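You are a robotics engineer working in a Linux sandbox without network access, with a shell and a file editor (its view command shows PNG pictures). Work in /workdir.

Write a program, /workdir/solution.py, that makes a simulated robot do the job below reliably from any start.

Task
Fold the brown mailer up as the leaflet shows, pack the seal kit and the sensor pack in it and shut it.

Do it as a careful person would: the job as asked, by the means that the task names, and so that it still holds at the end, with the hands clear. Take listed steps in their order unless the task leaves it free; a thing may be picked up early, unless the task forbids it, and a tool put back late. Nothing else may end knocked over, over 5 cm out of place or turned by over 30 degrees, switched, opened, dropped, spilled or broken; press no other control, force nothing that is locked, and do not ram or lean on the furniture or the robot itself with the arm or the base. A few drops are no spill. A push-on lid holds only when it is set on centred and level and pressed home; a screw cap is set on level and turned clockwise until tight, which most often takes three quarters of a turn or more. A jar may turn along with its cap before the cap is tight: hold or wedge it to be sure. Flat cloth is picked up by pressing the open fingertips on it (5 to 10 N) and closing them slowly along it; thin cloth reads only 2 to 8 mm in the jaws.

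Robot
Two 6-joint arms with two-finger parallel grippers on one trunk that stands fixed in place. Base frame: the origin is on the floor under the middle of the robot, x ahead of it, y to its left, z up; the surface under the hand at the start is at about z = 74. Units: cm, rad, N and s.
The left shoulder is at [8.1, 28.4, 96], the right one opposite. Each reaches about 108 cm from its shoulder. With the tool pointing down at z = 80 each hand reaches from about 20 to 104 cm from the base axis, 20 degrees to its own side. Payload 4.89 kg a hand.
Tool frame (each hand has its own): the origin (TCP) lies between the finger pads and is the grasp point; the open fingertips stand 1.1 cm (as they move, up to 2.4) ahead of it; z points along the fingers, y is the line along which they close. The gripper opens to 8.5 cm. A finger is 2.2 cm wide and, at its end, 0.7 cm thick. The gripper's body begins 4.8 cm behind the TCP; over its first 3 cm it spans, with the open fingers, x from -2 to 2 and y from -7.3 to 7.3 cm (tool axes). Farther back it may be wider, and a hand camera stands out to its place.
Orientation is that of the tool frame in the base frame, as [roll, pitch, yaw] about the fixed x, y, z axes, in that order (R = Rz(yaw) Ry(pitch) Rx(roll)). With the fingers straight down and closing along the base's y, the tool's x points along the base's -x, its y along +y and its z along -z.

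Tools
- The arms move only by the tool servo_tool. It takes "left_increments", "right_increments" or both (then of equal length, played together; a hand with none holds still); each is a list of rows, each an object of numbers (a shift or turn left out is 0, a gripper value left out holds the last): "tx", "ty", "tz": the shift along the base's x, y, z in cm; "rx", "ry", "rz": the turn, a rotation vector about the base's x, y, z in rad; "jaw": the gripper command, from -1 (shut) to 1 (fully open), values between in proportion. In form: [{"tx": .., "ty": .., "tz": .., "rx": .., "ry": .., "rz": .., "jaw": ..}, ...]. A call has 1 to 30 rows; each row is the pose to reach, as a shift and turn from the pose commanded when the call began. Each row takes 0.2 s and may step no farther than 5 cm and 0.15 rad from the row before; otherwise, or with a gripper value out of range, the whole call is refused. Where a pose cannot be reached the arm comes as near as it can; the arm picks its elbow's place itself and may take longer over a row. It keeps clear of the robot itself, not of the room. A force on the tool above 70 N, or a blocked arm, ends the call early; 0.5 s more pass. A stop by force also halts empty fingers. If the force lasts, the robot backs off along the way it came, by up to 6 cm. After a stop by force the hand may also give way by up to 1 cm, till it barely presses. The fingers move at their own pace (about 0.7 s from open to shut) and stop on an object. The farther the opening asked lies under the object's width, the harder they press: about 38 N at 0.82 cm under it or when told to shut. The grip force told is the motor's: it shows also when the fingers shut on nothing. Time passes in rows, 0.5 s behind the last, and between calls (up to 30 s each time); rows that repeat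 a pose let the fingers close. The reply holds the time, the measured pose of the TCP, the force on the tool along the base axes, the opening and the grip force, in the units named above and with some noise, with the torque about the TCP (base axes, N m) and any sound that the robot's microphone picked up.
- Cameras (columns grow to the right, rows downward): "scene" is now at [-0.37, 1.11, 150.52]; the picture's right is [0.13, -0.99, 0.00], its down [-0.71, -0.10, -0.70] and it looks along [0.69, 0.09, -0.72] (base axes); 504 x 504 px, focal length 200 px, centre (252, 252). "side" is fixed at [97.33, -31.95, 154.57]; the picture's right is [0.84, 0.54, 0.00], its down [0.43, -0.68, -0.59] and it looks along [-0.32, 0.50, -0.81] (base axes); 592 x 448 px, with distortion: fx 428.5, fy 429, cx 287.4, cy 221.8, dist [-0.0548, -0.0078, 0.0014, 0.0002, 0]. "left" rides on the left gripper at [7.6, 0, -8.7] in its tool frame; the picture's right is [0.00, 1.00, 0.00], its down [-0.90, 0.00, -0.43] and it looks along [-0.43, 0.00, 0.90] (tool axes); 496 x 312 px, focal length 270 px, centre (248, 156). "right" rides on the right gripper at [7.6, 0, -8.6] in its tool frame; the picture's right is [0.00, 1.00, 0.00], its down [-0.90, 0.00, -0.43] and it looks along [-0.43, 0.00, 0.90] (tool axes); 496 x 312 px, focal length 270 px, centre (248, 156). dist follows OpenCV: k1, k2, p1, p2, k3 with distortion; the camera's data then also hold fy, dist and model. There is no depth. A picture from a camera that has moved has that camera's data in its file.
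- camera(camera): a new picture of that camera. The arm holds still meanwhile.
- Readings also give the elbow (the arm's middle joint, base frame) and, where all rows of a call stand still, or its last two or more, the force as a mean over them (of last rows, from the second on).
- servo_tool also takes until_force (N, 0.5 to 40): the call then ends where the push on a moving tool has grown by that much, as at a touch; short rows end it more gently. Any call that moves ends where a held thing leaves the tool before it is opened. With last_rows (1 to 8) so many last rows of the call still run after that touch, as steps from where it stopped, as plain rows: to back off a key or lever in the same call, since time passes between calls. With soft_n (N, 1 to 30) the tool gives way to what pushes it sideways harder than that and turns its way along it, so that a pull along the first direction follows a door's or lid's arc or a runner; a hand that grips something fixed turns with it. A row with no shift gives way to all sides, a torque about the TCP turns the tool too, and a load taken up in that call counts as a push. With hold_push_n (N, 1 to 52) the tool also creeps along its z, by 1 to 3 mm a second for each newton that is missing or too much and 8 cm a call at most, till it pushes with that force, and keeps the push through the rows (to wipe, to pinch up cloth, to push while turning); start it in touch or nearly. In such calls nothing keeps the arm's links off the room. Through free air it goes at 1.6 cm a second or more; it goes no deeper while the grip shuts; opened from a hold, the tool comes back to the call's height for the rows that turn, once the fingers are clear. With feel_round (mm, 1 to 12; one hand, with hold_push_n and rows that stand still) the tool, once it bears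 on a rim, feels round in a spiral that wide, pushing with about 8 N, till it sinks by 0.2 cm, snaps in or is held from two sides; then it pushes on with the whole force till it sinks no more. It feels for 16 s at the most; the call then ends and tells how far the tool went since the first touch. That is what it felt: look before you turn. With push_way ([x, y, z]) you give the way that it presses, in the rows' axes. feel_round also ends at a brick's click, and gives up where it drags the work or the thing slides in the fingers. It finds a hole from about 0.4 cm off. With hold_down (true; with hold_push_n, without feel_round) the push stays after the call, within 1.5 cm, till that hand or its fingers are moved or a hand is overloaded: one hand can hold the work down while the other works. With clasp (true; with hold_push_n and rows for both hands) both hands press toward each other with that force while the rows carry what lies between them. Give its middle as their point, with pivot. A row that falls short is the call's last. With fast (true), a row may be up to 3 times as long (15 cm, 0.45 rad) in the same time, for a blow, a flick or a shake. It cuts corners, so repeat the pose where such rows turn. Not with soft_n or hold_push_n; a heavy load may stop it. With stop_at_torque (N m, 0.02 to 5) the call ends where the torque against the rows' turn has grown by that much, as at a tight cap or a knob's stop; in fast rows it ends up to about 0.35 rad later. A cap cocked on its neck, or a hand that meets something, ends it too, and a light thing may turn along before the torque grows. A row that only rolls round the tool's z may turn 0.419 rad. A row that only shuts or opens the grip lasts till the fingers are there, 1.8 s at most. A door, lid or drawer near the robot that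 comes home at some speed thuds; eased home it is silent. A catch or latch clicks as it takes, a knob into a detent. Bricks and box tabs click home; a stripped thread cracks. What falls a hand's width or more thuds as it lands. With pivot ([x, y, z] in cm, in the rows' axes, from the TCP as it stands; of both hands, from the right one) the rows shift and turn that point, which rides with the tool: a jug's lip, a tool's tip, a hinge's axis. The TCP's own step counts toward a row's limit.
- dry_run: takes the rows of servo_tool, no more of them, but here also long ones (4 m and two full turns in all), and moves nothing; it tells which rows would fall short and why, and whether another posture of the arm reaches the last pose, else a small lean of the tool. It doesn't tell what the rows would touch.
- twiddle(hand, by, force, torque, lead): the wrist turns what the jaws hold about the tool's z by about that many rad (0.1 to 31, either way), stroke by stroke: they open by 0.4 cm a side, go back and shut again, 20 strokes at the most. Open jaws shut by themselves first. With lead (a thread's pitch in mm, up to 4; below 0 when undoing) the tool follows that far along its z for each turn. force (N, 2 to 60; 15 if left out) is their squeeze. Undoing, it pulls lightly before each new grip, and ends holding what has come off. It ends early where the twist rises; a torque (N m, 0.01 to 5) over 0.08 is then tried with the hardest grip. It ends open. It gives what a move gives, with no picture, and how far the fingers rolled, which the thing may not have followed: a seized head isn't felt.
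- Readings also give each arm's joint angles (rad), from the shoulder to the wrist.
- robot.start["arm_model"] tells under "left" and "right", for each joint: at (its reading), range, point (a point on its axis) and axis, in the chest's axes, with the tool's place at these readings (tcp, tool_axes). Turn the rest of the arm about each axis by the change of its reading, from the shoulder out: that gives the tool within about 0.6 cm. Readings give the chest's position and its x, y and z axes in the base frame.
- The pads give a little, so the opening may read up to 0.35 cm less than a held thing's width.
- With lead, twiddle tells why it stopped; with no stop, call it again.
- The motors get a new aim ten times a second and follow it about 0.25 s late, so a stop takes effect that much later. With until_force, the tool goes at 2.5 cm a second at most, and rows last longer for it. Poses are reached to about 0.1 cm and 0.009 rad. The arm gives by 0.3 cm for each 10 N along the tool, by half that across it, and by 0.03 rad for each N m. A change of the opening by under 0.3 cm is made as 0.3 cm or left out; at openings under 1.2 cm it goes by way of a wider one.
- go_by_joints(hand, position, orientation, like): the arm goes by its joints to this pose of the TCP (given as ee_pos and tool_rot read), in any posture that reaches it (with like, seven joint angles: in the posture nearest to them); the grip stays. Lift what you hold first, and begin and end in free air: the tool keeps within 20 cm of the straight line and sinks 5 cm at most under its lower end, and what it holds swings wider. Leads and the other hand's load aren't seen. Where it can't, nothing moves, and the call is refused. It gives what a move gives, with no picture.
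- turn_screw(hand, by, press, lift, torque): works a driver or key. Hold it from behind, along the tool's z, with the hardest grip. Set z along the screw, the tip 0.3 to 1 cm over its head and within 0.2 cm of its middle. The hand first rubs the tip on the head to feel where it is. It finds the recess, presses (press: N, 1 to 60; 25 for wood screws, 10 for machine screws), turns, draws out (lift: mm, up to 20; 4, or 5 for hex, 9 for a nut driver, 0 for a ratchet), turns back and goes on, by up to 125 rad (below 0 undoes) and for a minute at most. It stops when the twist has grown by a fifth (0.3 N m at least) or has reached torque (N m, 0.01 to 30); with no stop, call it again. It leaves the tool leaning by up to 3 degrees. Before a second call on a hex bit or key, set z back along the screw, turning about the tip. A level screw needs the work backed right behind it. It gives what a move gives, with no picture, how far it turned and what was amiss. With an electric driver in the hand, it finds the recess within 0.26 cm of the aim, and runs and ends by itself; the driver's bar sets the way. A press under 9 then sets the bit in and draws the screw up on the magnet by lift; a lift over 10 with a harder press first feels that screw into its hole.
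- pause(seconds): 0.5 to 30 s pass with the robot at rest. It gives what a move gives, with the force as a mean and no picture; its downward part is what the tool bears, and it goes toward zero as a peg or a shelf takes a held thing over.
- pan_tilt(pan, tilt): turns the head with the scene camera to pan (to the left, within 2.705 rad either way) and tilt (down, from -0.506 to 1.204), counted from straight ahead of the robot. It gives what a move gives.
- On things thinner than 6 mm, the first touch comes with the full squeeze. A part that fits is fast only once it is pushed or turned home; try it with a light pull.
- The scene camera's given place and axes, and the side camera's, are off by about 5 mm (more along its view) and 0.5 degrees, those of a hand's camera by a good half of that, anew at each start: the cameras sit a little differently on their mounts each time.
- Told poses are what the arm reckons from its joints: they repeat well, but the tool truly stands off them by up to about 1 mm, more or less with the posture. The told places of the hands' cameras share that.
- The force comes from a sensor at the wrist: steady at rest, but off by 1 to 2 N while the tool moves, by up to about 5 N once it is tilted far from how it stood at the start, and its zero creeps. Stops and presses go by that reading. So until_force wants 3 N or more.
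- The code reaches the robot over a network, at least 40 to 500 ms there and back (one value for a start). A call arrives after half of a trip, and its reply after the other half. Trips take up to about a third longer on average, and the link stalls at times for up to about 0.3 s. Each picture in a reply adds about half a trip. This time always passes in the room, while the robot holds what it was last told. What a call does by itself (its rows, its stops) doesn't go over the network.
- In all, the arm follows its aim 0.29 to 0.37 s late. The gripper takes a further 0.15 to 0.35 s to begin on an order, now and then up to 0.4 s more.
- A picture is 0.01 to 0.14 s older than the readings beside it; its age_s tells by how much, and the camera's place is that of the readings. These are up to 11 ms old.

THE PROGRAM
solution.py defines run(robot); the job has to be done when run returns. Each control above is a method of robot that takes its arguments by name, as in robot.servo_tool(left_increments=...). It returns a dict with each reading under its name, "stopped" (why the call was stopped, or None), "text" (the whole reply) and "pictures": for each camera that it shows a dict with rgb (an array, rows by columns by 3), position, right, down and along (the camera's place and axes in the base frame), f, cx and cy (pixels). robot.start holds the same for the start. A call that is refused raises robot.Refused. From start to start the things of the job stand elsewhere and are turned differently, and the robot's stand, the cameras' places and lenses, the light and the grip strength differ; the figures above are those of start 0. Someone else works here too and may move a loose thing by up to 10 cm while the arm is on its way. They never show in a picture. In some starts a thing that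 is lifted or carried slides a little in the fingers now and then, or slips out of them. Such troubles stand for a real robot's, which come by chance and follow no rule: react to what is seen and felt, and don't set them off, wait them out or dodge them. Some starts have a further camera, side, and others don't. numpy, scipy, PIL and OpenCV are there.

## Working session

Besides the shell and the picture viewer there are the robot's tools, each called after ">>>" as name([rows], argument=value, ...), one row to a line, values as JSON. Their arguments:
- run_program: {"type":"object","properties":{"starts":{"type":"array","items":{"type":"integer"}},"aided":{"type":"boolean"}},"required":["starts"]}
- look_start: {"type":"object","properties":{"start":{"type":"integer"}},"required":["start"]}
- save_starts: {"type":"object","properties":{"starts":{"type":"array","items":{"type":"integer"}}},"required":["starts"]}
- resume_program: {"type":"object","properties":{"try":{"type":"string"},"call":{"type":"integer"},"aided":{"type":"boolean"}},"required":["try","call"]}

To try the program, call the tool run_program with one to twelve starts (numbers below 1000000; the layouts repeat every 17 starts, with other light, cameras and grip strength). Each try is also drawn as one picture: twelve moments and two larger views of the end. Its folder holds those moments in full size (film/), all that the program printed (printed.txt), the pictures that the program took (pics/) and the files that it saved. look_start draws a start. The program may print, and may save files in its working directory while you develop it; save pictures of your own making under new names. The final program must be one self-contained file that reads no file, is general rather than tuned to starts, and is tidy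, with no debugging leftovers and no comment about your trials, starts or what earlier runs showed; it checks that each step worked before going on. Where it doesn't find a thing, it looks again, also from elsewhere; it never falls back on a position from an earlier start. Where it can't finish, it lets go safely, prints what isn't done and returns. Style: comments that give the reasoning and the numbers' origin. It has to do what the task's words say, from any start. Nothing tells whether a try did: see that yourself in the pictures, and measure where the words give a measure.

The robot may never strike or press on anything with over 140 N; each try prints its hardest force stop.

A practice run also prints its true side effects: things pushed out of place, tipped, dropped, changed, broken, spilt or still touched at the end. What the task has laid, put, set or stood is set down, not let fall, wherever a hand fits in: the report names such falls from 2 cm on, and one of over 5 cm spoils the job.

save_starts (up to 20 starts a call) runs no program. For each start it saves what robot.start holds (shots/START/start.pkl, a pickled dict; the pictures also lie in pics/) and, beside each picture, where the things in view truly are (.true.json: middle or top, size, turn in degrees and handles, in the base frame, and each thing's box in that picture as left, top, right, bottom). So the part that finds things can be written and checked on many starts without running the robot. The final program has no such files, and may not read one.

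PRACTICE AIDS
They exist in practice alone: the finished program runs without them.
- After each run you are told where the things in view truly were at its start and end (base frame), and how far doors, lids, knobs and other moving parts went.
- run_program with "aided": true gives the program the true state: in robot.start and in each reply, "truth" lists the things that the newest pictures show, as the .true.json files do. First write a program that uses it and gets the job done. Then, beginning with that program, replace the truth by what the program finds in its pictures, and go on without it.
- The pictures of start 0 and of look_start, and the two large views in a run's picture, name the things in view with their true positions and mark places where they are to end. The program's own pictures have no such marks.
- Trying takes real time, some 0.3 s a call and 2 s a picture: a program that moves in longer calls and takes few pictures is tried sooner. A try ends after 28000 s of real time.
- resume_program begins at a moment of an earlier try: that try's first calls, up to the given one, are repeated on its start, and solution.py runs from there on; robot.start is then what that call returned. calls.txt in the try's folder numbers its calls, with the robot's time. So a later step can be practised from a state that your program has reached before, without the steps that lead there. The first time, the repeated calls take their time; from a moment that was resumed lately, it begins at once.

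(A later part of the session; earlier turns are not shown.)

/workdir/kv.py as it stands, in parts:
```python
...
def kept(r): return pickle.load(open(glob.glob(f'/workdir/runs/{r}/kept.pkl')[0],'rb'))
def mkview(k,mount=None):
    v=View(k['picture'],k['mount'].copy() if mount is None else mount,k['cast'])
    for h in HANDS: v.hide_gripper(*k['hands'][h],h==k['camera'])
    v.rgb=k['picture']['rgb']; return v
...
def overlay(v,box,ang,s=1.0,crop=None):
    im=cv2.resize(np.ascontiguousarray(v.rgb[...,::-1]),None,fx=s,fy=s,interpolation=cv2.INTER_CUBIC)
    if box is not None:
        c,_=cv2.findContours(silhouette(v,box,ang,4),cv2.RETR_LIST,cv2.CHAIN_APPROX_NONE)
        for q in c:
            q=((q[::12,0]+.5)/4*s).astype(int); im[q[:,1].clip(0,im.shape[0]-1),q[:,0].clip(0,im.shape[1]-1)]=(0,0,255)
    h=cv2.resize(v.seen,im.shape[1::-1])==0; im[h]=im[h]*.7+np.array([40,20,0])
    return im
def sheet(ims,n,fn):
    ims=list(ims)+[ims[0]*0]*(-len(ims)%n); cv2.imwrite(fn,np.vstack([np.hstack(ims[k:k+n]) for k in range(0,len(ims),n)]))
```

>>> run_program(starts=[102,103,104,105,107,111], aided=true)

```text
start 102: the program ran to its end; ended at 1302 s after 514 calls; force stops 0; side effects: none; picture: runs/039_start102/film.png
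truly, at the start (base frame, cm): brown mailer middle [72.9, 17.4, 74.1], turned 177.0 degrees; seal kit middle [66.8, 38.9, 74.8], turned 111.0 degrees; brown mailer inside top [72.9, 17.0, 74.3], turned 177.0 degrees; sensor pack middle [78.9, -12.9, 74.8], turned 53.0 degrees; brown mailer right front ear middle [62.5, 25.8, 74.1], turned to -0.0 degrees (shut 90.0, open 0.0); brown mailer front wall middle [73.3, 25.4, 74.1], turned to 0.0 degrees (shut 90.0, open 0.0); brown mailer right outer wall middle [61.3, 18.0, 74.1], turned to -0.0 degrees (shut 90.0, open 0.0); brown mailer right wall top middle [58.2, 18.2, 74.1], turned to 0.0 degrees (shut 90.0, open 0.0); brown mailer right inner wall middle [55.2, 18.3, 74.1], turned to 0.0 degrees (shut 90.0, open 0.0); brown mailer left front ear middle [84.0, 24.8, 74.1], turned to -0.0 degrees (shut 90.0, open 0.0); brown mailer tuck flap middle [71.7, -5.9, 74.1], turned to -0.0 degrees (shut 90.0, open 0.0); brown mailer right back ear middle [61.7, 10.1, 74.1], turned to 0.0 degrees (shut 90.0, open 0.0); brown mailer right lid wing middle [62.4, 2.0, 74.1], turned to 0.0 degrees (shut 90.0, open 0.0); brown mailer back wall middle [72.5, 9.4, 74.1], turned to -0.0 degrees (shut 90.0, open 0.0); brown mailer lid middle [72.1, 1.6, 74.1], turned to -0.0 degrees (shut 90.0, open 0.0); brown mailer left outer wall middle [84.5, 16.9, 74.1], turned to -0.0 degrees (shut 90.0, open 0.0)
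truly, at the end (base frame, cm): brown mailer middle [61.6, -3.3, 74.1], turned -88.0 degrees; seal kit middle [61.8, 0.9, 75.1], turned -178.0 degrees; brown mailer inside top [62.0, -3.2, 74.3], turned -88.0 degrees; sensor pack middle [62.1, -5.5, 75.1], turned 2.0 degrees; brown mailer right wall top middle [61.8, -11.8, 79.7], turned to 84.2 degrees (shut 90.0, open 0.0); brown mailer right front ear middle [58.9, -11.9, 76.8], turned to 89.4 degrees (shut 90.0, open 0.0); brown mailer right outer wall middle [61.9, -12.1, 76.9], turned to 89.5 degrees (shut 90.0, open 0.0); brown mailer right inner wall middle [61.8, -11.4, 77.0], turned to 95.0 degrees (shut 90.0, open 0.0); brown mailer right lid wing middle [61.9, -10.8, 77.4], turned to 95.0 degrees (shut 90.0, open 0.0); brown mailer right back ear middle [64.8, -11.7, 76.7], turned to 89.5 degrees (shut 90.0, open 0.0); brown mailer left wall top middle [61.3, 5.3, 79.7], turned to 86.2 degrees (shut 90.0, open 0.0); brown mailer left outer wall middle [61.3, 5.6, 76.9], turned to 89.5 degrees (shut 90.0, open 0.0); brown mailer left front ear middle [58.3, 5.2, 76.8], turned to 89.4 degrees (shut 90.0, open 0.0); brown mailer lid middle [61.6, -3.3, 79.4], turned to 91.5 degrees (shut 90.0, open 0.0); brown mailer left inner wall middle [61.3, 4.9, 77.0], turned to 93.1 degrees (shut 90.0, open 0.0); brown mailer left lid wing middle [61.4, 4.1, 77.5], turned to 99.1 degrees (shut 90.0, open 0.0)
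truly, parts that move: brown mailer right front ear turns from 90 (shut) to 0 (open) degrees: -0 at the start, -22.8 to 151.5 on the way, 89.4 at the end; brown mailer front wall turns from 90 (shut) to 0 (open) degrees: 0 at the start, 0 to 144.4 on the way, 89.4 at the end; brown mailer right outer wall turns from 90 (shut) to 0 (open) degrees: -0 at the start, -0 to 90.5 on the way, 89.5 at the end; brown mailer right wall top turns from 90 (shut) to 0 (open) degrees: 0 at the start, 0 to 99.6 on the way, 84.2 at the end; brown mailer right inner wall turns from 90 (shut) to 0 (open) degrees: 0 at the start, 0 to 109 on the way, 95 at the end; brown mailer left front ear turns from 90 (shut) to 0 (open) degrees: -0 at the start, -22.8 to 152.6 on the way, 89.4 at the end; brown mailer tuck flap turns from 90 (shut) to 0 (open) degrees: -0 at the start, -1.2 to 111.8 on the way, 88 at the end; brown mailer right back ear turns from 90 (shut) to 0 (open) degrees: 0 at the start, -20.7 to 150.1 on the way, 89.5 at the end
514 == take the hands away M[0. 0.] 0 F89 B91 Lid92 T88 lG99 rG95 lfe89 lbe90 lO90 lW86 lI93 rfe89 rbe90 rO90 rW84 rI95

start 103: the program ran to its end; ended at 1262 s after 475 calls; force stops 0; side effects: none; picture: runs/039_start103/film.png
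truly, at the start (base frame, cm): brown mailer middle [62.0, 2.3, 74.1], turned -156.0 degrees; seal kit middle [70.3, 38.4, 74.8], turned 25.0 degrees; brown mailer inside top [62.1, 1.9, 74.3], turned -156.0 degrees; sensor pack middle [59.4, -27.9, 74.8], turned 119.0 degrees; brown mailer right lid wing middle [59.4, -16.2, 74.1], turned to 0.0 degrees (shut 90.0, open 0.0); brown mailer right back ear middle [55.2, -9.2, 74.1], turned to 0.0 degrees (shut 90.0, open 0.0); brown mailer lid middle [68.3, -12.3, 74.1], turned to -0.0 degrees (shut 90.0, open 0.0); brown mailer tuck flap middle [71.3, -19.1, 74.1], turned to -0.0 degrees (shut 90.0, open 0.0); brown mailer back wall middle [65.2, -5.1, 74.1], turned to -0.0 degrees (shut 90.0, open 0.0); brown mailer right outer wall middle [51.3, -2.4, 74.1], turned to -0.0 degrees (shut 90.0, open 0.0); brown mailer left front ear middle [68.7, 13.8, 74.1], turned to -0.0 degrees (shut 90.0, open 0.0); brown mailer right wall top middle [48.5, -3.6, 74.1], turned to -0.0 degrees (shut 90.0, open 0.0); brown mailer right inner wall middle [45.7, -4.8, 74.1], turned to -0.0 degrees (shut 90.0, open 0.0); brown mailer left lid wing middle [77.2, -8.4, 74.1], turned to 0.0 degrees (shut 90.0, open 0.0); brown mailer front wall middle [58.8, 9.6, 74.1], turned to 0.0 degrees (shut 90.0, open 0.0); brown mailer left back ear middle [75.0, -0.6, 74.1], turned to 0.0 degrees (shut 90.0, open 0.0)
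truly, at the end (base frame, cm): brown mailer middle [56.4, -3.1, 74.1], turned -88.0 degrees; seal kit middle [56.7, 1.2, 75.1], turned 2.0 degrees; brown mailer inside top [56.8, -3.1, 74.3], turned -88.0 degrees; sensor pack middle [57.0, -5.3, 75.1], turned -178.0 degrees; brown mailer right wall top middle [56.7, -11.6, 79.7], turned to 88.3 degrees (shut 90.0, open 0.0); brown mailer right front ear middle [53.7, -11.7, 76.8], turned to 89.4 degrees (shut 90.0, open 0.0); brown mailer right outer wall middle [56.7, -12.0, 76.9], turned to 89.5 degrees (shut 90.0, open 0.0); brown mailer right inner wall middle [56.7, -11.2, 77.0], turned to 90.9 degrees (shut 90.0, open 0.0); brown mailer right lid wing middle [56.7, -10.6, 77.5], turned to 95.8 degrees (shut 90.0, open 0.0); brown mailer right back ear middle [59.6, -11.5, 76.7], turned to 89.5 degrees (shut 90.0, open 0.0); brown mailer left wall top middle [56.1, 5.4, 79.7], turned to 84.9 degrees (shut 90.0, open 0.0); brown mailer left outer wall middle [56.1, 5.7, 76.9], turned to 89.5 degrees (shut 90.0, open 0.0); brown mailer left front ear middle [53.1, 5.3, 76.8], turned to 89.4 degrees (shut 90.0, open 0.0); brown mailer lid middle [56.5, -3.1, 79.5], turned to 91.0 degrees (shut 90.0, open 0.0); brown mailer left inner wall middle [56.1, 5.0, 77.0], turned to 94.3 degrees (shut 90.0, open 0.0); brown mailer left lid wing middle [56.2, 4.4, 77.5], turned to 96.3 degrees (shut 90.0, open 0.0)
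truly, parts that move: brown mailer right lid wing turns from 90 (shut) to 0 (open) degrees: 0 at the start, -2.3 to 161.7 on the way, 95.8 at the end; brown mailer right back ear turns from 90 (shut) to 0 (open) degrees: 0 at the start, -16.7 to 150.8 on the way, 89.5 at the end; brown mailer lid turns from 90 (shut) to 0 (open) degrees: -0 at the start, -7.1 to 91 on the way, 91 at the end; brown mailer tuck flap turns from 90 (shut) to 0 (open) degrees: -0 at the start, -0.5 to 112.4 on the way, 88.5 at the end; brown mailer back wall turns from 90 (shut) to 0 (open) degrees: -0 at the start, -0 to 143.5 on the way, 90.9 at the end; brown mailer right outer wall turns from 90 (shut) to 0 (open) degrees: -0 at the start, -0 to 90.5 on the way, 89.5 at the end; brown mailer left front ear turns from 90 (shut) to 0 (open) degrees: -0 at the start, -20.6 to 151.9 on the way, 89.4 at the end; brown mailer right wall top turns from 90 (shut) to 0 (open) degrees: -0 at the start, -0 to 99.6 on the way, 88.3 at the end
475 == take the hands away M[ 0. -0.] -0 F89 B91 Lid91 T88 lG96 rG96 lfe89 lbe90 lO90 lW85 lI94 rfe89 rbe90 rO90 rW88 rI91

start 104: the program ran to its end; ended at 1284 s after 466 calls; force stops 0; side effects: none; picture: runs/039_start104/film.png
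truly, at the start (base frame, cm): brown mailer middle [78.4, -1.3, 74.1], turned -69.0 degrees; seal kit middle [81.7, 33.3, 74.8], turned 139.0 degrees; brown mailer inside top [78.8, -1.1, 74.3], turned -69.0 degrees; sensor pack middle [77.5, -25.6, 74.8], turned 5.0 degrees; brown mailer right front ear middle [75.0, -14.1, 74.1], turned to -0.0 degrees (shut 90.0, open 0.0); brown mailer front wall middle [71.0, -4.1, 74.1], turned to 0.0 degrees (shut 90.0, open 0.0); brown mailer left front ear middle [67.3, 6.0, 74.1], turned to -0.0 degrees (shut 90.0, open 0.0); brown mailer right outer wall middle [82.6, -12.1, 74.1], turned to -0.0 degrees (shut 90.0, open 0.0); brown mailer right wall top middle [83.7, -15.0, 74.1], turned to 0.0 degrees (shut 90.0, open 0.0); brown mailer right inner wall middle [84.8, -17.8, 74.1], turned to 0.0 degrees (shut 90.0, open 0.0); brown mailer left outer wall middle [74.3, 9.6, 74.1], turned to -0.0 degrees (shut 90.0, open 0.0)
truly, at the end (base frame, cm): brown mailer middle [74.0, -3.2, 74.1], turned -89.0 degrees; seal kit middle [74.3, 0.9, 75.1], turned -179.0 degrees; brown mailer inside top [74.4, -3.2, 74.3], turned -89.0 degrees; sensor pack middle [74.3, -5.5, 75.1], turned 1.0 degrees; brown mailer right wall top middle [74.1, -11.8, 79.7], turned to 84.3 degrees (shut 90.0, open 0.0); brown mailer right outer wall middle [74.1, -12.1, 76.9], turned to 89.5 degrees (shut 90.0, open 0.0); brown mailer right front ear middle [71.1, -11.8, 76.8], turned to 89.4 degrees (shut 90.0, open 0.0); brown mailer right inner wall middle [74.1, -11.4, 77.0], turned to 94.9 degrees (shut 90.0, open 0.0); brown mailer right lid wing middle [74.1, -10.7, 77.5], turned to 96.2 degrees (shut 90.0, open 0.0); brown mailer right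 back ear middle [77.0, -11.7, 76.7], turned to 89.5 degrees (shut 90.0, open 0.0); brown mailer left wall top middle [73.9, 5.3, 79.7], turned to 85.2 degrees (shut 90.0, open 0.0); brown mailer left outer wall middle [73.9, 5.6, 76.9], turned to 89.5 degrees (shut 90.0, open 0.0); brown mailer lid middle [74.1, -3.2, 79.5], turned to 91.0 degrees (shut 90.0, open 0.0); brown mailer left front ear middle [70.9, 5.2, 76.8], turned to 89.4 degrees (shut 90.0, open 0.0); brown mailer left inner wall middle [73.9, 4.9, 77.0], turned to 94.0 degrees (shut 90.0, open 0.0); brown mailer left lid wing middle [74.0, 4.3, 77.5], turned to 95.6 degrees (shut 90.0, open 0.0)
truly, parts that move: brown mailer right front ear turns from 90 (shut) to 0 (open) degrees: -0 at the start, -17.3 to 153.1 on the way, 89.4 at the end; brown mailer front wall turns from 90 (shut) to 0 (open) degrees: 0 at the start, 0 to 142.3 on the way, 89.7 at the end; brown mailer left front ear turns from 90 (shut) to 0 (open) degrees: -0 at the start, -17.3 to 151 on the way, 89.4 at the end; brown mailer right outer wall turns from 90 (shut) to 0 (open) degrees: -0 at the start, -0 to 90.5 on the way, 89.5 at the end; brown mailer right wall top turns from 90 (shut) to 0 (open) degrees: 0 at the start, 0 to 99.4 on the way, 84.3 at the end; brown mailer right inner wall turns from 90 (shut) to 0 (open) degrees: 0 at the start, 0 to 108.5 on the way, 94.9 at the end; brown mailer left outer wall turns from 90 (shut) to 0 (open) degrees: -0 at the start, -0.1 to 90.5 on the way, 89.5 at the end; brown mailer left inner wall turns from 90 (shut) to 0 (open) degrees: 0 at the start, 0 to 108.7 on the way, 94 at the end
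466 == take the hands away M[0.2 0. ] 0 F90 B91 Lid91 T88 lG96 rG96 lfe89 lbe90 lO90 lW85 lI94 rfe89 rbe90 rO90 rW84 rI95

start 105: the program ran to its end; ended at 1246 s after 468 calls; force stops 0; side effects: none; picture: runs/039_start105/film.png
truly, at the start (base frame, cm): brown mailer middle [62.1, -1.8, 74.1], turned -99.0 degrees; seal kit middle [66.8, 29.9, 74.8], turned -10.0 degrees; brown mailer inside top [62.5, -1.9, 74.3], turned -99.0 degrees; sensor pack middle [63.5, -27.0, 74.8], turned -110.0 degrees; brown mailer right inner wall middle [59.4, -19.3, 74.1], turned to 0.0 degrees (shut 90.0, open 0.0); brown mailer right wall top middle [59.9, -16.3, 74.1], turned to 0.0 degrees (shut 90.0, open 0.0); brown mailer right outer wall middle [60.3, -13.3, 74.1], turned to -0.0 degrees (shut 90.0, open 0.0); brown mailer right back ear middle [68.2, -13.7, 74.1], turned to 0.0 degrees (shut 90.0, open 0.0); brown mailer right front ear middle [52.7, -11.3, 74.1], turned to -0.0 degrees (shut 90.0, open 0.0); brown mailer right lid wing middle [76.4, -13.8, 74.1], turned to 0.0 degrees (shut 90.0, open 0.0); brown mailer left front ear middle [56.0, 10.0, 74.1], turned to -0.0 degrees (shut 90.0, open 0.0); brown mailer left inner wall middle [64.8, 15.7, 74.1], turned to 0.0 degrees (shut 90.0, open 0.0); brown mailer left wall top middle [64.3, 12.7, 74.1], turned to 0.0 degrees (shut 90.0, open 0.0); brown mailer left outer wall middle [63.8, 9.7, 74.1], turned to -0.0 degrees (shut 90.0, open 0.0); brown mailer back wall middle [70.0, -3.0, 74.1], turned to -0.0 degrees (shut 90.0, open 0.0); brown mailer front wall middle [54.2, -0.6, 74.1], turned to 0.0 degrees (shut 90.0, open 0.0)
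truly, at the end (base frame, cm): brown mailer middle [56.4, -3.3, 74.1], turned -90.0 degrees; seal kit middle [56.9, 1.0, 75.1], turned 2.0 degrees; brown mailer inside top [56.8, -3.3, 74.3], turned -90.0 degrees; sensor pack middle [56.8, -5.5, 75.1], turned -179.0 degrees; brown mailer right wall top middle [56.5, -11.8, 79.7], turned to 85.2 degrees (shut 90.0, open 0.0); brown mailer right front ear middle [53.5, -11.8, 76.8], turned to 89.4 degrees (shut 90.0, open 0.0); brown mailer right outer wall middle [56.5, -12.2, 76.9], turned to 89.5 degrees (shut 90.0, open 0.0); brown mailer right inner wall middle [56.5, -11.4, 77.0], turned to 94.1 degrees (shut 90.0, open 0.0); brown mailer right lid wing middle [56.6, -10.8, 77.4], turned to 97.0 degrees (shut 90.0, open 0.0); brown mailer right back ear middle [59.4, -11.8, 76.7], turned to 89.5 degrees (shut 90.0, open 0.0); brown mailer left wall top middle [56.4, 5.2, 79.7], turned to 84.5 degrees (shut 90.0, open 0.0); brown mailer left outer wall middle [56.4, 5.6, 76.9], turned to 89.5 degrees (shut 90.0, open 0.0); brown mailer lid middle [56.5, -3.3, 79.4], turned to 91.4 degrees (shut 90.0, open 0.0); brown mailer left front ear middle [53.4, 5.2, 76.8], turned to 89.4 degrees (shut 90.0, open 0.0); brown mailer left inner wall middle [56.4, 4.8, 77.0], turned to 94.7 degrees (shut 90.0, open 0.0); brown mailer left lid wing middle [56.4, 4.2, 77.4], turned to 96.2 degrees (shut 90.0, open 0.0)
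truly, parts that move: brown mailer right inner wall turns from 90 (shut) to 0 (open) degrees: 0 at the start, 0 to 109.7 on the way, 94.1 at the end; brown mailer right wall top turns from 90 (shut) to 0 (open) degrees: 0 at the start, 0 to 99.6 on the way, 85.2 at the end; brown mailer right outer wall turns from 90 (shut) to 0 (open) degrees: -0 at the start, -0 to 90.5 on the way, 89.5 at the end; brown mailer right back ear turns from 90 (shut) to 0 (open) degrees: 0 at the start, -18.4 to 152.1 on the way, 89.5 at the end; brown mailer right front ear turns from 90 (shut) to 0 (open) degrees: -0 at the start, -21.1 to 152.4 on the way, 89.4 at the end; brown mailer right lid wing turns from 90 (shut) to 0 (open) degrees: 0 at the start, -2.1 to 164 on the way, 97 at the end; brown mailer left front ear turns from 90 (shut) to 0 (open) degrees: -0 at the start, -21.1 to 152.1 on the way, 89.4 at the end; brown mailer left inner wall turns from 90 (shut) to 0 (open) degrees: 0 at the start, 0 to 110 on the way, 94.7 at the end
468 == take the hands away M[ 0.  -0.1] -1 F89 B91 Lid91 T88 lG96 rG97 lfe89 lbe90 lO90 lW84 lI95 rfe89 rbe90 rO90 rW85 rI94

start 107: the program ran to its end; ended at 1531 s after 527 calls; force stops 0; side effects: none; picture: runs/039_start107/film.png
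truly, at the start (base frame, cm): brown mailer middle [83.6, 2.9, 74.1], turned 55.0 degrees; seal kit middle [67.7, 37.4, 74.8], turned -110.0 degrees; brown mailer inside top [83.3, 3.1, 74.3], turned 55.0 degrees; sensor pack middle [75.0, -28.9, 74.8], turned -80.0 degrees; brown mailer right lid wing middle [76.2, 20.0, 74.1], turned to 0.0 degrees (shut 90.0, open 0.0); brown mailer left inner wall middle [73.4, -11.6, 74.1], turned to 0.0 degrees (shut 90.0, open 0.0); brown mailer tuck flap middle [64.5, 16.3, 74.1], turned to -0.0 degrees (shut 90.0, open 0.0); brown mailer left wall top middle [75.1, -9.1, 74.1], turned to 0.0 degrees (shut 90.0, open 0.0); brown mailer left outer wall middle [76.9, -6.6, 74.1], turned to -0.0 degrees (shut 90.0, open 0.0); brown mailer lid middle [70.6, 12.0, 74.1], turned to -0.0 degrees (shut 90.0, open 0.0); brown mailer left front ear middle [83.8, -10.4, 74.1], turned to -0.0 degrees (shut 90.0, open 0.0); brown mailer right back ear middle [83.4, 16.2, 74.1], turned to 0.0 degrees (shut 90.0, open 0.0); brown mailer left back ear middle [70.9, -1.4, 74.1], turned to 0.0 degrees (shut 90.0, open 0.0); brown mailer back wall middle [77.0, 7.5, 74.1], turned to -0.0 degrees (shut 90.0, open 0.0); brown mailer left lid wing middle [65.0, 4.1, 74.1], turned to 0.0 degrees (shut 90.0, open 0.0); brown mailer right inner wall middle [93.8, 17.4, 74.1], turned to 0.0 degrees (shut 90.0, open 0.0)
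truly, at the end (base frame, cm): brown mailer middle [69.8, -3.1, 74.1], turned -93.0 degrees; seal kit middle [69.4, 1.2, 75.1], turned 178.0 degrees; brown mailer inside top [70.2, -3.1, 74.3], turned -93.0 degrees; sensor pack middle [69.4, -5.0, 75.1], turned -3.0 degrees; brown mailer right wall top middle [69.4, -11.6, 79.7], turned to 83.8 degrees (shut 90.0, open 0.0); brown mailer right outer wall middle [69.4, -11.9, 76.9], turned to 89.5 degrees (shut 90.0, open 0.0); brown mailer right lid wing middle [69.4, -10.5, 78.1], turned to 95.7 degrees (shut 90.0, open 0.0); brown mailer right inner wall middle [69.4, -11.2, 77.0], turned to 95.4 degrees (shut 90.0, open 0.0); brown mailer left wall top middle [70.2, 5.5, 79.7], turned to 83.2 degrees (shut 90.0, open 0.0); brown mailer lid middle [70.0, -3.1, 80.1], turned to 85.0 degrees (shut 90.0, open 0.0); brown mailer left outer wall middle [70.2, 5.8, 76.9], turned to 89.5 degrees (shut 90.0, open 0.0); brown mailer left front ear middle [67.2, 5.6, 76.8], turned to 89.5 degrees (shut 90.0, open 0.0); brown mailer left lid wing middle [70.1, 4.3, 78.1], turned to 98.6 degrees (shut 90.0, open 0.0); brown mailer left inner wall middle [70.2, 5.1, 77.0], turned to 96.0 degrees (shut 90.0, open 0.0); brown mailer left back ear middle [73.1, 5.3, 76.8], turned to 89.5 degrees (shut 90.0, open 0.0); brown mailer tuck flap middle [64.9, -2.8, 78.1], turned to 94.0 degrees (shut 90.0, open 0.0)
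truly, parts that move: brown mailer right lid wing turns from 90 (shut) to 0 (open) degrees: 0 at the start, -2.4 to 162.3 on the way, 95.7 at the end; brown mailer left inner wall turns from 90 (shut) to 0 (open) degrees: 0 at the start, 0 to 108.9 on the way, 96 at the end; brown mailer tuck flap turns from 90 (shut) to 0 (open) degrees: -0 at the start, -0 to 98.6 on the way, 94 at the end; brown mailer left wall top turns from 90 (shut) to 0 (open) degrees: 0 at the start, -0.7 to 98.2 on the way, 83.2 at the end; brown mailer left outer wall turns from 90 (shut) to 0 (open) degrees: -0 at the start, -0.1 to 90.6 on the way, 89.5 at the end; brown mailer lid turns from 90 (shut) to 0 (open) degrees: -0 at the start, -11.1 to 86.9 on the way, 85 at the end; brown mailer left front ear turns from 90 (shut) to 0 (open) degrees: -0 at the start, -17.9 to 150.8 on the way, 89.5 at the end; brown mailer right back ear turns from 90 (shut) to 0 (open) degrees: 0 at the start, -16.4 to 149.4 on the way, 89.5 at the end
An attempt failed: the sensor pack is not in the jaws.
527 == take the hands away M[ 0.1 -0.1] -0 F90 B90 Lid85 T94 lG99 rG96 lfe90 lbe90 lO90 lW83 lI96 rfe89 rbe90 rO90 rW84 rI95

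start 111: the program ran to its end; ended at 1330 s after 487 calls; force stops 0; side effects: none; picture: runs/039_start111/film.png
truly, at the start (base frame, cm): brown mailer middle [74.2, 10.0, 74.1], turned -160.0 degrees; seal kit middle [72.3, 35.1, 74.8], turned 110.0 degrees; brown mailer inside top [74.4, 9.7, 74.3], turned -160.0 degrees; sensor pack middle [71.2, -20.1, 74.8], turned 92.0 degrees; brown mailer front wall middle [71.6, 17.5, 74.1], turned to 0.0 degrees (shut 90.0, open 0.0); brown mailer left front ear middle [81.7, 21.1, 74.1], turned to -0.0 degrees (shut 90.0, open 0.0); brown mailer right front ear middle [61.4, 13.8, 74.1], turned to -0.0 degrees (shut 90.0, open 0.0); brown mailer right lid wing middle [70.5, -8.2, 74.1], turned to 0.0 degrees (shut 90.0, open 0.0); brown mailer left outer wall middle [85.2, 13.9, 74.1], turned to -0.0 degrees (shut 90.0, open 0.0); brown mailer right back ear middle [66.7, -1.0, 74.1], turned to 0.0 degrees (shut 90.0, open 0.0); brown mailer left wall top middle [88.1, 15.0, 74.1], turned to 0.0 degrees (shut 90.0, open 0.0); brown mailer left inner wall middle [90.9, 16.0, 74.1], turned to 0.0 degrees (shut 90.0, open 0.0); brown mailer right outer wall middle [63.3, 6.1, 74.1], turned to -0.0 degrees (shut 90.0, open 0.0); brown mailer right inner wall middle [57.6, 4.1, 74.1], turned to 0.0 degrees (shut 90.0, open 0.0); brown mailer right wall top middle [60.4, 5.1, 74.1], turned to 0.0 degrees (shut 90.0, open 0.0); brown mailer lid middle [79.6, -4.9, 74.1], turned to -0.0 degrees (shut 90.0, open 0.0)
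truly, at the end (base frame, cm): brown mailer middle [66.3, -3.3, 74.1], turned -88.0 degrees; seal kit middle [66.8, 1.0, 75.1], turned -179.0 degrees; brown mailer inside top [66.7, -3.3, 74.3], turned -88.0 degrees; sensor pack middle [66.8, -5.4, 75.1], turned -178.0 degrees; brown mailer right wall top middle [66.6, -11.8, 79.7], turned to 87.6 degrees (shut 90.0, open 0.0); brown mailer right front ear middle [63.7, -11.9, 76.8], turned to 89.4 degrees (shut 90.0, open 0.0); brown mailer right outer wall middle [66.7, -12.1, 76.9], turned to 89.5 degrees (shut 90.0, open 0.0); brown mailer right inner wall middle [66.6, -11.4, 77.0], turned to 91.7 degrees (shut 90.0, open 0.0); brown mailer right lid wing middle [66.7, -10.7, 77.5], turned to 97.0 degrees (shut 90.0, open 0.0); brown mailer right back ear middle [69.6, -11.7, 76.7], turned to 89.5 degrees (shut 90.0, open 0.0); brown mailer left wall top middle [66.0, 5.2, 79.7], turned to 83.6 degrees (shut 90.0, open 0.0); brown mailer left outer wall middle [66.0, 5.6, 76.9], turned to 89.5 degrees (shut 90.0, open 0.0); brown mailer lid middle [66.4, -3.3, 79.5], turned to 91.5 degrees (shut 90.0, open 0.0); brown mailer left front ear middle [63.0, 5.1, 76.8], turned to 89.4 degrees (shut 90.0, open 0.0); brown mailer left inner wall middle [66.0, 4.8, 77.0], turned to 95.6 degrees (shut 90.0, open 0.0); brown mailer left lid wing middle [66.1, 4.2, 77.5], turned to 95.7 degrees (shut 90.0, open 0.0)
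truly, parts that move: brown mailer front wall turns from 90 (shut) to 0 (open) degrees: 0 at the start, 0 to 144.3 on the way, 89.8 at the end; brown mailer left front ear turns from 90 (shut) to 0 (open) degrees: -0 at the start, -22.7 to 152.2 on the way, 89.4 at the end; brown mailer right front ear turns from 90 (shut) to 0 (open) degrees: -0 at the start, -22.7 to 153.3 on the way, 89.4 at the end; brown mailer right lid wing turns from 90 (shut) to 0 (open) degrees: 0 at the start, -2.4 to 163.1 on the way, 97 at the end; brown mailer left outer wall turns from 90 (shut) to 0 (open) degrees: -0 at the start, -0 to 90.5 on the way, 89.5 at the end; brown mailer right back ear turns from 90 (shut) to 0 (open) degrees: 0 at the start, -13.3 to 150.3 on the way, 89.5 at the end; brown mailer left wall top turns from 90 (shut) to 0 (open) degrees: 0 at the start, -0.6 to 98.5 on the way, 83.6 at the end; brown mailer left inner wall turns from 90 (shut) to 0 (open) degrees: 0 at the start, 0 to 109 on the way, 95.6 at the end
487 == take the hands away M[ 0.2 -0. ] -1 F90 B91 Lid92 T88 lG96 rG97 lfe89 lbe90 lO90 lW84 lI96 rfe89 rbe90 rO90 rW88 rI92
```

```bash
cd /workdir && tail -62 runs/039_start107/log.txt | sed 's/ lfe.*//' | cut -c1-140; ls runs/039_start107/film runs/039_start107/pics | tail -8
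```

```text
454 JUMP brown mailer [75.0, -3.1, 74.3] -88.0 -> [72.9, -3.2, 74.5] -89.0 [array([68.,  8., 78.]), array([73., -4., 93.])]
454 JUMP seal kit [74.5, 1.2, 75.2] -178.0 -> [72.2, 1.2, 75.4] -178.0 [array([68.,  8., 78.]), array([73., -4., 93.])]
454 JUMP sensor pack [74.8, -5.2, 75.2] 1.0 -> [72.5, -5.2, 75.5] 1.0 [array([68.,  8., 78.]), array([73., -4., 93.])]
454 . fold/crease_flap r[ 1.    5.71 16.92] F[ 1.8  0.5 -1.5] g0.27/30 M[0.7 4.2] -1 tilt4 F90 B91 Lid9 T26 lG99 rG96
455 . fold/crease_flap r[ 1.    5.59 17.12] F[ 1.1  0.1 -1.4] g4.00/0 M[0.7 4.2] -1 F90 B91 Lid7 T28 lG99 rG96
456 . fold/crease_flap r[ 1.01  1.75 21.6 ] F[ 1.2 -0.  -2.2] g4.00/0 M[0.7 4.2] -1 F90 B91 Lid7 T28 lG99 rG96
457 . unpin/release l[-9.35 -1.08  5.52] F[ 0.8  0.6 -2.4] g4.05/0 M[0.7 4.2] -1 F90 B91 Lid7 T28 lG99 rG96
461 SEEN t1312 [73.  -3.2] -88.7 q0.99 err [-0.03  0.1 ] -0.0 T38/28 B94/91
461 == crease the flap M[ 0.  -0.1] -0 F90 B91 Lid7 T28 lG99 rG96
463 . approach/travel l[-5.85 -5.3   8.13] F[ 1.4  0.9 -1.7] g2.99/0 M[ 0.  -0.1] -0 F90 B91 Lid7 T28 lG99 rG96
464 . carry/approach l[-3.01 -5.26  2.84] F[ 1.   0.3 -2.1] g2.99/0 M[-0.1  0.5] -3 F90 B90 Lid6 T28 lG111 rG96
465 . bring_to_place/carry l[-2.96 -5.25  2.77] F[ 1.9  0.7 -1.1] g0.32/31 M[-0.4  0. ] -0 F90 B89 Lid3 T28 lG113 rG96
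466 JUMP brown mailer [73.0, -2.8, 74.2] -89.0 -> [68.9, -2.6, 74.2] -90.0 [array([64.,  1., 79.]), array([ 65., -36., 106.])]
466 JUMP seal kit [72.4, 1.6, 75.1] -178.0 -> [68.4, 1.8, 75.2] -179.0 [array([64.,  1., 79.]), array([ 65., -36., 106.])]
466 JUMP sensor pack [72.8, -4.9, 75.1] 1.0 -> [68.6, -4.6, 75.2] 0.0 [array([64.,  1., 79.]), array([ 65., -36., 106.])]
466 . bring_to_place/carry l[-3.37 -9.26  2.93] F[ 1.5  0.4 -1.7] g0.27/31 M[-0.7 -4.1] -1 tilt1 F90 B89 Lid3 T28 lG112 rG96
467 . bring_to_place/carry l[-3.06 -5.29  3.02] F[ 1.6  0.4 -1.3] g2.99/0 M[-0.6  0.4] -2 F90 B89 Lid3 T28 lG106 rG96
468 . bring_to_place/carry l[-6.36 -5.25  9.15] F[ 1.2  0.9 -2.3] g2.99/0 M[-0.6  0.5] -3 F90 B89 Lid4 T28 lG98 rG96
471 SEEN t1339 [69.5 -2.3] -93.1 q1.00 err [-0.07  0.09] -0.2 B90/89
472 . approach/travel l[-12.55  -0.76  13.03] F[ 1.5  0.3 -1.8] g4.05/0 M[ 0.1 -0.1] 0 F90 B89 Lid4 T28 lG98 rG96
473 . set_on/approach l[-9.35 -0.76  6.84] F[ 0.9  0.2 -1.6] g4.05/0 M[ 0.1 -0.1] 0 F90 B89 Lid4 T28 lG98 rG96
474 . set_on/land! l[-9.35 -0.77  5.56] F[ 1.4  0.6 -1. ] g4.05/0 M[ 0.1 -0.1] 0 F90 B89 Lid4 T28 lG98 rG96
476 FIT confirm t1354 [69.5 -2.2] -93.7 q0.96 err [-0.22  0.08] -0.7 
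477 . pin/press l[-9.33 -0.66  5.45] F[ 0.7 -2.5 28. ] g4.17/6 M[ 0.1 -0.1] 0 F90 B89 Lid4 T28 lG98 rG96
478 . shut_lid/travel r[ 0.08  8.19 19.11] F[ 0.6 -1.1 -0.3] g4.00/0 M[ 0.1 -0.1] 0 F90 B89 Lid4 T28 lG98 rG96
480 . fold/shut_lid r[ 0.04 -2.43  7.4 ] F[ 1.1 -1.1  0.3] g4.00/0 M[ 0.1 -0.1] 0 F90 B91 Lid86 T32 lG98 rG96
481 . fold/shut_lid r[ 0.05 -2.49  7.24] F[1.4 0.8 0.2] g3.96/0 M[ 0.1 -0.1] 0 F90 B91 Lid86 T31 lG98 rG96
482 . fold/shut_lid r[ 0.07 -2.76  7.08] F[ 0.5 -0.7  0.1] g3.96/0 M[ 0.1 -0.1] 0 F90 B91 Lid86 T31 lG98 rG96
483 . fold/shut_lid r[ 0.   -2.89  7.02] F[ 1.2 -0.1  0.5] g3.96/0 M[ 0.1 -0.1] 0 F90 B91 Lid85 T31 lG98 rG96
484 . fold/shut_lid r[ 0.01 -3.08  6.72] F[ 0.9 -0.6  0.1] g4.00/0 M[ 0.1 -0.1] 0 F90 B91 Lid84 T31 lG98 rG96
485 . fold/shut_lid r[ 0.06 -3.16  6.58] F[ 0.9 -1.2  0.1] g4.00/0 M[ 0.1 -0.1] 0 F90 B91 Lid84 T31 lG98 rG96
486 . fold/shut_lid r[ 0.03 -3.21  6.26] F[ 0.9 -0.7  0.9] g4.00/0 M[ 0.1 -0.1] 0 F90 B91 Lid86 T31 lG98 rG96
487 . fold/shut_lid! r[ 0.04 -3.15  6.07] F[ 1.1 -2.4  1.9] g4.00/1 M[ 0.1 -0.1] 0 F90 B91 Lid87 T27 lG98 rG96
489 . shut_lid/move_by r[ 0.12 -3.16 11.06] F[ 0.8 -0.9 -0.6] g4.00/0 M[ 0.1 -0.1] 0 F90 B91 Lid59 T27 lG98 rG96
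491 . unpin/release l[-9.31 -0.94  8.4 ] F[ 1.3  0.1 -2. ] g3.88/0 M[ 0.1 -0.1] 0 F90 B91 Lid59 T27 lG98 rG96
495 SEEN t1417 [69.4 -2.4] -92.9 q1.00 err [-0.03  0.03] 0.0 Lid54/54 T28/27 B90/91
496 . approach/travel l[-12.48  -0.79  13.13] F[ 1.2  0.2 -1.6] g4.05/0 M[ 0. -0.] -0 F90 B91 Lid54 T27 lG98 rG96
497 . set_on/approach l[-9.31 -0.81  6.89] F[ 1.4  0.8 -1.1] g4.05/0 M[ 0. -0.] -0 F90 B91 Lid54 T27 lG98 rG96
498 . set_on/land! l[-9.33 -0.76  5.57] F[ 0.3  0.7 -0.4] g4.05/0 M[ 0. -0.] -0 F90 B91 Lid54 T27 lG98 rG96
500 FIT confirm t1433 [69.4 -2.3] -92.9 q0.99 err [-0.13  0.  ] 0.0 
501 . pin/press l[-9.41 -0.71  5.37] F[-1.1 -4.7 27.2] g3.96/6 M[0.1 0.1] -0 F90 B91 Lid53 T27 lG98 rG96
502 . approach/travel r[ 1.1  -9.47 12.53] F[ 1.4 -0.3 -2. ] g7.04/0 M[0.1 0.1] -0 F90 B91 Lid53 T27 lG98 rG96
503 . crease_flap/approach r[ 1.   -4.57 11.89] F[ 1.7 -0.4 -2.2] g7.04/0 M[0.1 0.1] -0 F90 B91 Lid53 T27 lG98 rG96
504 . shut_lid/crease_flap r[ 0.99 -3.73 11.73] F[ 1.1 -0.6 -2.3] g0.27/30 M[0.1 0.1] -0 F90 B91 Lid53 T28 lG98 rG96
505 . shut_lid/crease_flap r[ 1.16  6.81 15.85] F[ 6.  -3.4 -0.7] g0.32/31 M[ 0.3 -0.1] -2 tilt1 F90 B88 Lid-11 T95 lG98 rG96
507 . shut_lid/crease_flap r[ 1.01  5.69 16.65] F[ -1.5  -1.3 -13.1] g0.32/31 M[ 0.3 -0. ] -2 tilt2 F90 B88 Lid-3 T45 lG98 rG96
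508 . shut_lid/crease_flap r[ 0.98  5.51 16.86] F[ 1.8 -0.1 -1.6] g4.00/0 M[0.4 0.1] -2 F90 B89 Lid4 T44 lG98 rG96
509 . shut_lid/crease_flap r[ 1.02  1.76 21.56] F[ 1.5 -0.2 -1.8] g4.00/0 M[0.4 0.1] -2 F90 B89 Lid4 T42 lG98 rG96
510 . shut_lid/travel r[ 0.04  8.29 19.11] F[ 0.5 -1.1 -0.4] g4.00/0 M[0.4 0.1] -2 F90 B89 Lid4 T42 lG98 rG96
512 . fold/shut_lid r[ 0.03 -2.6   7.41] F[ 2.9 -6.4  1.4] g4.08/3 M[0.4 0.2] -1 F90 B87 Lid79 T97 lG98 rG96
513 . fold/shut_lid r[ 0.02 -2.63  7.3 ] F[ 2.4 -2.9  0.2] g4.05/2 M[0.4 0.3] -1 F90 B87 Lid79 T97 lG98 rG96
514 . fold/shut_lid r[ 0.06 -2.73  7.13] F[ 0.9 -1.1 -0.9] g4.00/0 M[0.4 0.3] -1 F90 B87 Lid77 T98 lG98 rG96
515 . fold/shut_lid r[ 0.04 -2.84  7.  ] F[ 1.4 -1.1 -0.9] g4.00/0 M[0.4 0.3] -1 F90 B89 Lid77 T99 lG98 rG96
516 . fold/shut_lid r[ 0.01 -3.03  6.84] F[ 0.5 -0.7  1.1] g4.00/1 M[0.4 0.3] -1 F90 B90 Lid79 T98 lG98 rG96
517 . fold/shut_lid r[ 0.01 -3.06  6.76] F[-0.3 -1.4  3.6] g4.00/0 M[0.4 0.3] -1 F90 B90 Lid82 T97 lG98 rG96
518 . fold/shut_lid r[ 0.01 -3.    6.67] F[-0.3 -0.5  8. ] g4.05/1 M[0.4 0.3] -1 F90 B90 Lid82 T97 lG98 rG96
519 . fold/shut_lid! r[ 0.07 -2.69  6.61] F[ 2.  -1.8  5.4] g3.96/2 M[0.5 0.4] -0 F90 B90 Lid82 T97 lG100 rG96
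521 . shut_lid/move_by r[ 0.01 -2.81 11.31] F[ 1.1 -1.6 -0.9] g3.88/0 M[0.6 0.4] -0 F90 B90 Lid85 T94 lG99 rG96
522 . unpin/release l[-9.34 -1.13  5.56] F[ 1.3  0.1 -2.2] g4.00/0 M[0.7 0.4] -0 F90 B90 Lid85 T94 lG99 rG96
526 SEEN t1523 [69.9 -3. ] -92.8 q1.00 err [-0.12  0.11] -0.2 Lid90/85 T102/94 B88/90
526 == shut the lid M[ 0.1 -0.1] -0 F90 B90 Lid85 T94 lG99 rG96
527 == take the hands away M[ 0.1 -0.1] -0 F90 B90 Lid85 T94 lG99 rG96
552_right.json
552_right.png
558_right.json
558_right.png
584_left.json
584_left.png
585_right.json
585_right.png
```

```bash
cd /workdir && python3 - <<'E'
from kv import *
K=kept('039_start107')
sheet([overlay(mkview(k),None,None,1.3) for k in K[-2:]],2,'my/end107.png')
E
```

```text
(no output)
```

View /workdir/my/end107.png

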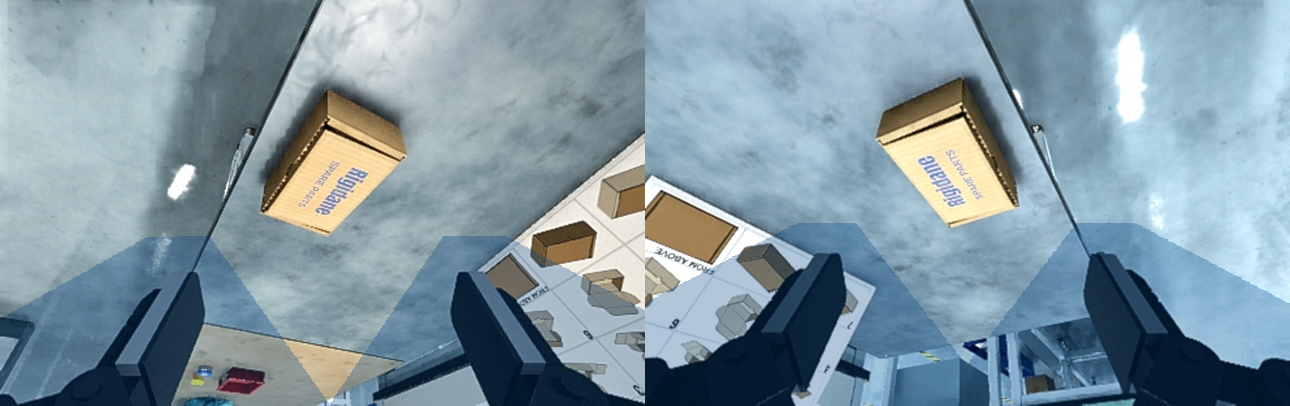

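```bash
cd /workdir && awk '$1>=405 && $1<=454' runs/039_start107/log.txt | grep -v JUMP | sed 's/ lfe.*//' | cut -c1-135; for s in 102 103 104 105 111; do echo $s; grep -E 'pin/press|crease_flap|unpin' runs/039_start$s/log.txt | tail -11 | head -8 | sed -n '1p;4,5p;8p' | sed 's/ lG.*//' | cut -c1-135; done
```

```text
405 ITEM all_packed seal kit [69.   1.4] 1 True 0.91 err [0.01 0.04] -0 z75.1
405 ITEM all_packed sensor pack [69.2 -5. ] 0 True 0.93 err [ 0.06 -0.03] 0 z75.1
405 INSIDE {'seal kit': (array([-6.8, -3.5]), array([-1.7,  3.8])), 'sensor pack': (array([-0. , -3.7]), array([4.4, 4.3]))}
405 == pack the seal kit and the sensor pack M[ 0.1 -0.1] 0 F89 B89
406 . approach/travel r[12.58 -0.84 13.1 ] F[ 0.3 -1.2  0.5] g3.96/0 M[ 0.1 -0.1] 0 F89 B89
407 . set_on/approach r[ 9.36 -0.85  6.87] F[ 0.9 -1.1  0.7] g3.96/0 M[ 0.1 -0.1] 0 F89 B89
408 . set_on/land! r[ 9.34 -0.88  5.58] F[ 0.6 -1.3  1.3] g3.96/0 M[-0.  -0.1] 0 F89 B89 rG-2
410 FIT confirm t1145 [68.9 -2.9] -90.1 q1.00 err [0.09 0.15] -0.6 
411 . pin/press r[ 9.34 -0.77  5.52] F[ 0.4 -7.3 28.5] g4.17/5 M[-0.  -0.1] 0 F89 B89 rG-2
412 . approach/travel l[-15.29   8.29  12.59] F[ 1.7  0.1 -4.2] g0.00/28 M[-0. -0.] 0 F89 B89 rG-2
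413 . swing/approach l[-10.38   8.26   9.19] F[ 1.5  0.5 -4.5] g0.00/28 M[-0. -0.] 0 F89 B89 rG-2
414 . fold_wing/swing l[-4.91  3.23  9.21] F[ 0.1 -0.2 -1.6] g0.00/28 M[-0.1 -0.3] 3 tilt1 F89 B89 Lid-3 lG168 rG-2
416 . fold_wing/swing l[-9.99  2.6   9.12] F[ 1.6  0.  -3.6] g0.00/28 M[-0.1 -0.1] 2 F89 B89 Lid-3 lG99 rG-2
417 . fold_wing/move_by l[-13.96   2.62  11.11] F[ 1.7  0.6 -3.6] g0.00/28 M[-0.1 -0.1] 2 F89 B89 Lid-3 lG99 rG-2
419 . unpin/release r[ 9.35 -1.12  8.54] F[ 0.6 -1.6  0. ] g3.93/0 M[-0.2 -0.2] 2 F90 B89 lG99 rG-2
423 SEEN t1195 [68.7 -2.6] -88.0 q0.99 err [-0.01  0.07] 0.1 lG100/99 B88/89
423 == fold the left wing M[ 0.  -0.1] -0 F90 B89 lG99 rG-2
424 . approach/travel l[-12.43  -0.89  13.03] F[ 1. -0. -2.] g4.00/0 M[ 0.  -0.1] -0 F90 B89 lG99 rG-2
425 . set_on/approach l[-9.31 -0.9   6.84] F[ 1.5  0.  -1.3] g4.00/0 M[ 0.  -0.1] -0 F90 B89 lG99 rG-2
426 . set_on/land! l[-9.28 -0.89  5.62] F[ 0.   0.8 -1.6] g4.00/0 M[ 0.  -0.1] -0 F90 B89 lG99 rG-2
428 FIT confirm t1210 [68.7 -2.5] -88.4 q0.99 err [-0.07  0.05] -0.4 
429 . pin/press l[-9.21 -0.79  5.55] F[ 0.5 -3.9 29.7] g4.17/6 M[ 0.  -0.1] -0 F90 B89 lG99 rG-2
430 . approach/travel r[15.28  8.42 12.63] F[ 0.4 -1.8  0.8] g0.00/29 M[ 0.  -0.1] -0 F90 B89 lG99 rG-2
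431 . swing/approach r[10.37  8.46  9.17] F[ 0.1 -1.6  0.9] g0.00/30 M[ 0.  -0.1] -0 F90 B89 lG99 rG-2
432 . fold_wing/swing r[4.92 3.36 9.12] F[ 1.1 -2.4 -0.6] g0.00/26 M[ 0.  -0.1] -1 F90 B89 Lid-3 lG99 rG162
434 . fold_wing/swing r[10.01  2.77  9.17] F[ 0.1 -1.5  1.2] g0.00/29 M[0. 0.] -0 F90 B89 Lid-3 lG99 rG96
435 . fold_wing/move_by r[13.98  2.77 11.21] F[-0.5 -1.3  0.7] g0.00/28 M[0. 0.] -0 F90 B89 Lid-2 lG99 rG96
437 . unpin/release l[-9.21 -1.09  8.53] F[ 1.3  0.6 -2.2] g4.00/0 M[0. 0.] -0 F90 B89 Lid-2 lG99 rG96
441 SEEN t1259 [68.7 -2.6] -88.5 q1.00 err [0.02 0.02] -0.1 rG94/96 B88/89
441 == fold the right wing M[-0. -0.] 0 F90 B89 Lid-2 lG99 rG96
442 . approach/travel l[-12.5   -0.77  13.13] F[ 1.2 -0.  -1.9] g4.05/0 M[-0. -0.] 0 F90 B89 Lid-2 lG99 rG96
443 . set_on/approach l[-9.35 -0.83  6.91] F[ 0.8  0.6 -2. ] g4.05/0 M[-0. -0.] 0 F90 B89 Lid-2 lG99 rG96
444 . set_on/land! l[-9.4  -0.74  5.56] F[ 0.9  0.5 -1.5] g4.05/0 M[-0. -0.] 0 F90 B89 Lid-2 lG99 rG96
446 FIT confirm t1275 [68.7 -2.5] -89.1 q1.00 err [-0.08  0.02] -1.0 
447 . pin/press l[-9.41 -0.5   5.36] F[-1.7  1.1 24.6] g4.08/7 M[-0. -0.] 0 F90 B89 lG99 rG96
448 . approach/travel r[ 1.    5.79 22.35] F[ 0.5 -1.2 -0.7] g7.00/0 M[-0. -0.] 0 F90 B89 lG99 rG96
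450 . crease_flap/approach r[ 0.99  5.66 17.44] F[ 0.4 -1.  -0.5] g7.00/0 M[ 0.7 -0. ] 0 F90 B90 lG99 rG96
451 . fold/crease_flap r[ 0.99  5.64 16.58] F[ 1.1 -0.8 -0.3] g0.27/30 M[ 0.7 -0. ] 0 F90 B90 Lid-2 lG99 rG96
452 . fold/crease_flap r[ 1.06  6.72 15.62] F[ 2.  -1.2 -1.5] g0.27/31 M[0.7 6.2] 0 tilt2 F90 B91 Lid18 T61 lG99 rG96
454 . fold/crease_flap r[ 1.    5.71 16.92] F[ 1.8  0.5 -1.5] g0.27/30 M[0.7 4.2] -1 tilt4 F90 B91 Lid9 T26 lG99 rG96
102
464 . unpin/release l[-9.24 -1.    8.5 ] F[-3.   1.  -0.9] g3.93/0 M[-0.  0.] -1 F90 B89 Lid-2
477 . fold/crease_flap r[ 1.12  5.63 16.5 ] F[ 0.1 -0.6  0.8] g0.27/28 M[0.1 0.1] -0 F90 B89
478 . fold/crease_flap r[ 1.3   6.71 15.83] F[ 6.  -3.7  6.4] g0.32/27 M[0.4 0.2] -0 tilt1 F90 B87 Lid-7 T92
482 . fold/crease_flap r[ 1.16  1.8  21.47] F[ 1.3 -0.7 -0.1] g3.99/0 M[0.3 0.3] -0 F90 B89 T44
103
426 . unpin/release l[-9.23 -1.08  8.55] F[0.2 0.7 0.9] g4.04/0 M[ 0. -0.] -1 F90 B89 Lid-2
439 . fold/crease_flap r[ 0.96  5.52 16.58] F[ 0.7 -0.2 -0.8] g0.32/36 M[ 0.1 -0. ] -0 F90 B90
440 . fold/crease_flap r[ 1.05  6.65 15.83] F[6.3 0.  7.7] g0.28/36 M[0.3 0.3] 1 F90 B87 Lid-7 T92
444 . fold/crease_flap r[ 0.98  1.62 21.54] F[ 0.6  1.7 -1. ] g4.00/0 M[0.2 0.3] 1 F90 B89 T44
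104
417 . unpin/release l[-9.23 -1.09  8.45] F[-0.6 -1.2 -0.7] g3.97/0 M[0.2 0. ] -0 F90 B89 Lid-2
430 . fold/crease_flap r[ 1.02  5.69 16.54] F[-1.4  0.4  0.9] g0.29/34 M[0.1 0.1] 0 F90 B89 Lid-2
431 . fold/crease_flap r[ 0.96  6.72 15.69] F[ 1.3 -2.1  2. ] g0.32/34 M[0.3 0.3] 0 F90 B87 Lid-7 T92
435 . fold/crease_flap r[ 0.96  1.75 21.55] F[-1.2  0.8 -0.7] g4.00/0 M[0.3 0.3] 0 F90 B89 T44
105
418 . unpin/release l[-9.26 -1.09  8.35] F[-1.6  0.9 -0.2] g4.00/0 M[0.1 0. ] -2 F90 B89
431 . fold/crease_flap r[ 0.96  5.69 16.45] F[1.2 0.1 0.6] g0.32/25 M[ 0.1 -0.1] -1 F90 B89 Lid-2
432 . fold/crease_flap r[ 1.03  6.83 15.81] F[ 3.9 -1.6  5.1] g0.28/26 M[0.2 0.1] -1 F90 B87 Lid-8 T93
436 . fold/crease_flap r[ 0.92  1.79 21.44] F[ 0.4  0.1 -1.8] g4.00/0 M[0.2 0.1] -1 F90 B89 T44
111
438 . unpin/release l[-9.28 -1.15  8.35] F[ 2.5  2.1 -0.7] g4.01/0 M[ 0.2 -0.1] -2 F90 B89
451 . fold/crease_flap r[ 0.98  5.58 16.65] F[-0.4  0.5 -0.2] g0.32/32 M[0.1 0. ] -1 F90 B90
452 . fold/crease_flap r[ 0.98  6.65 15.82] F[ 4.3 -1.1  2.6] g0.29/32 M[0.2 0.3] 0 F90 B87 Lid-7 T91
456 . fold/crease_flap r[ 0.94  1.67 21.56] F[ 1.6  1.5 -1.3] g4.01/0 M[0.2 0.3] 0 F90 B89 T43
```

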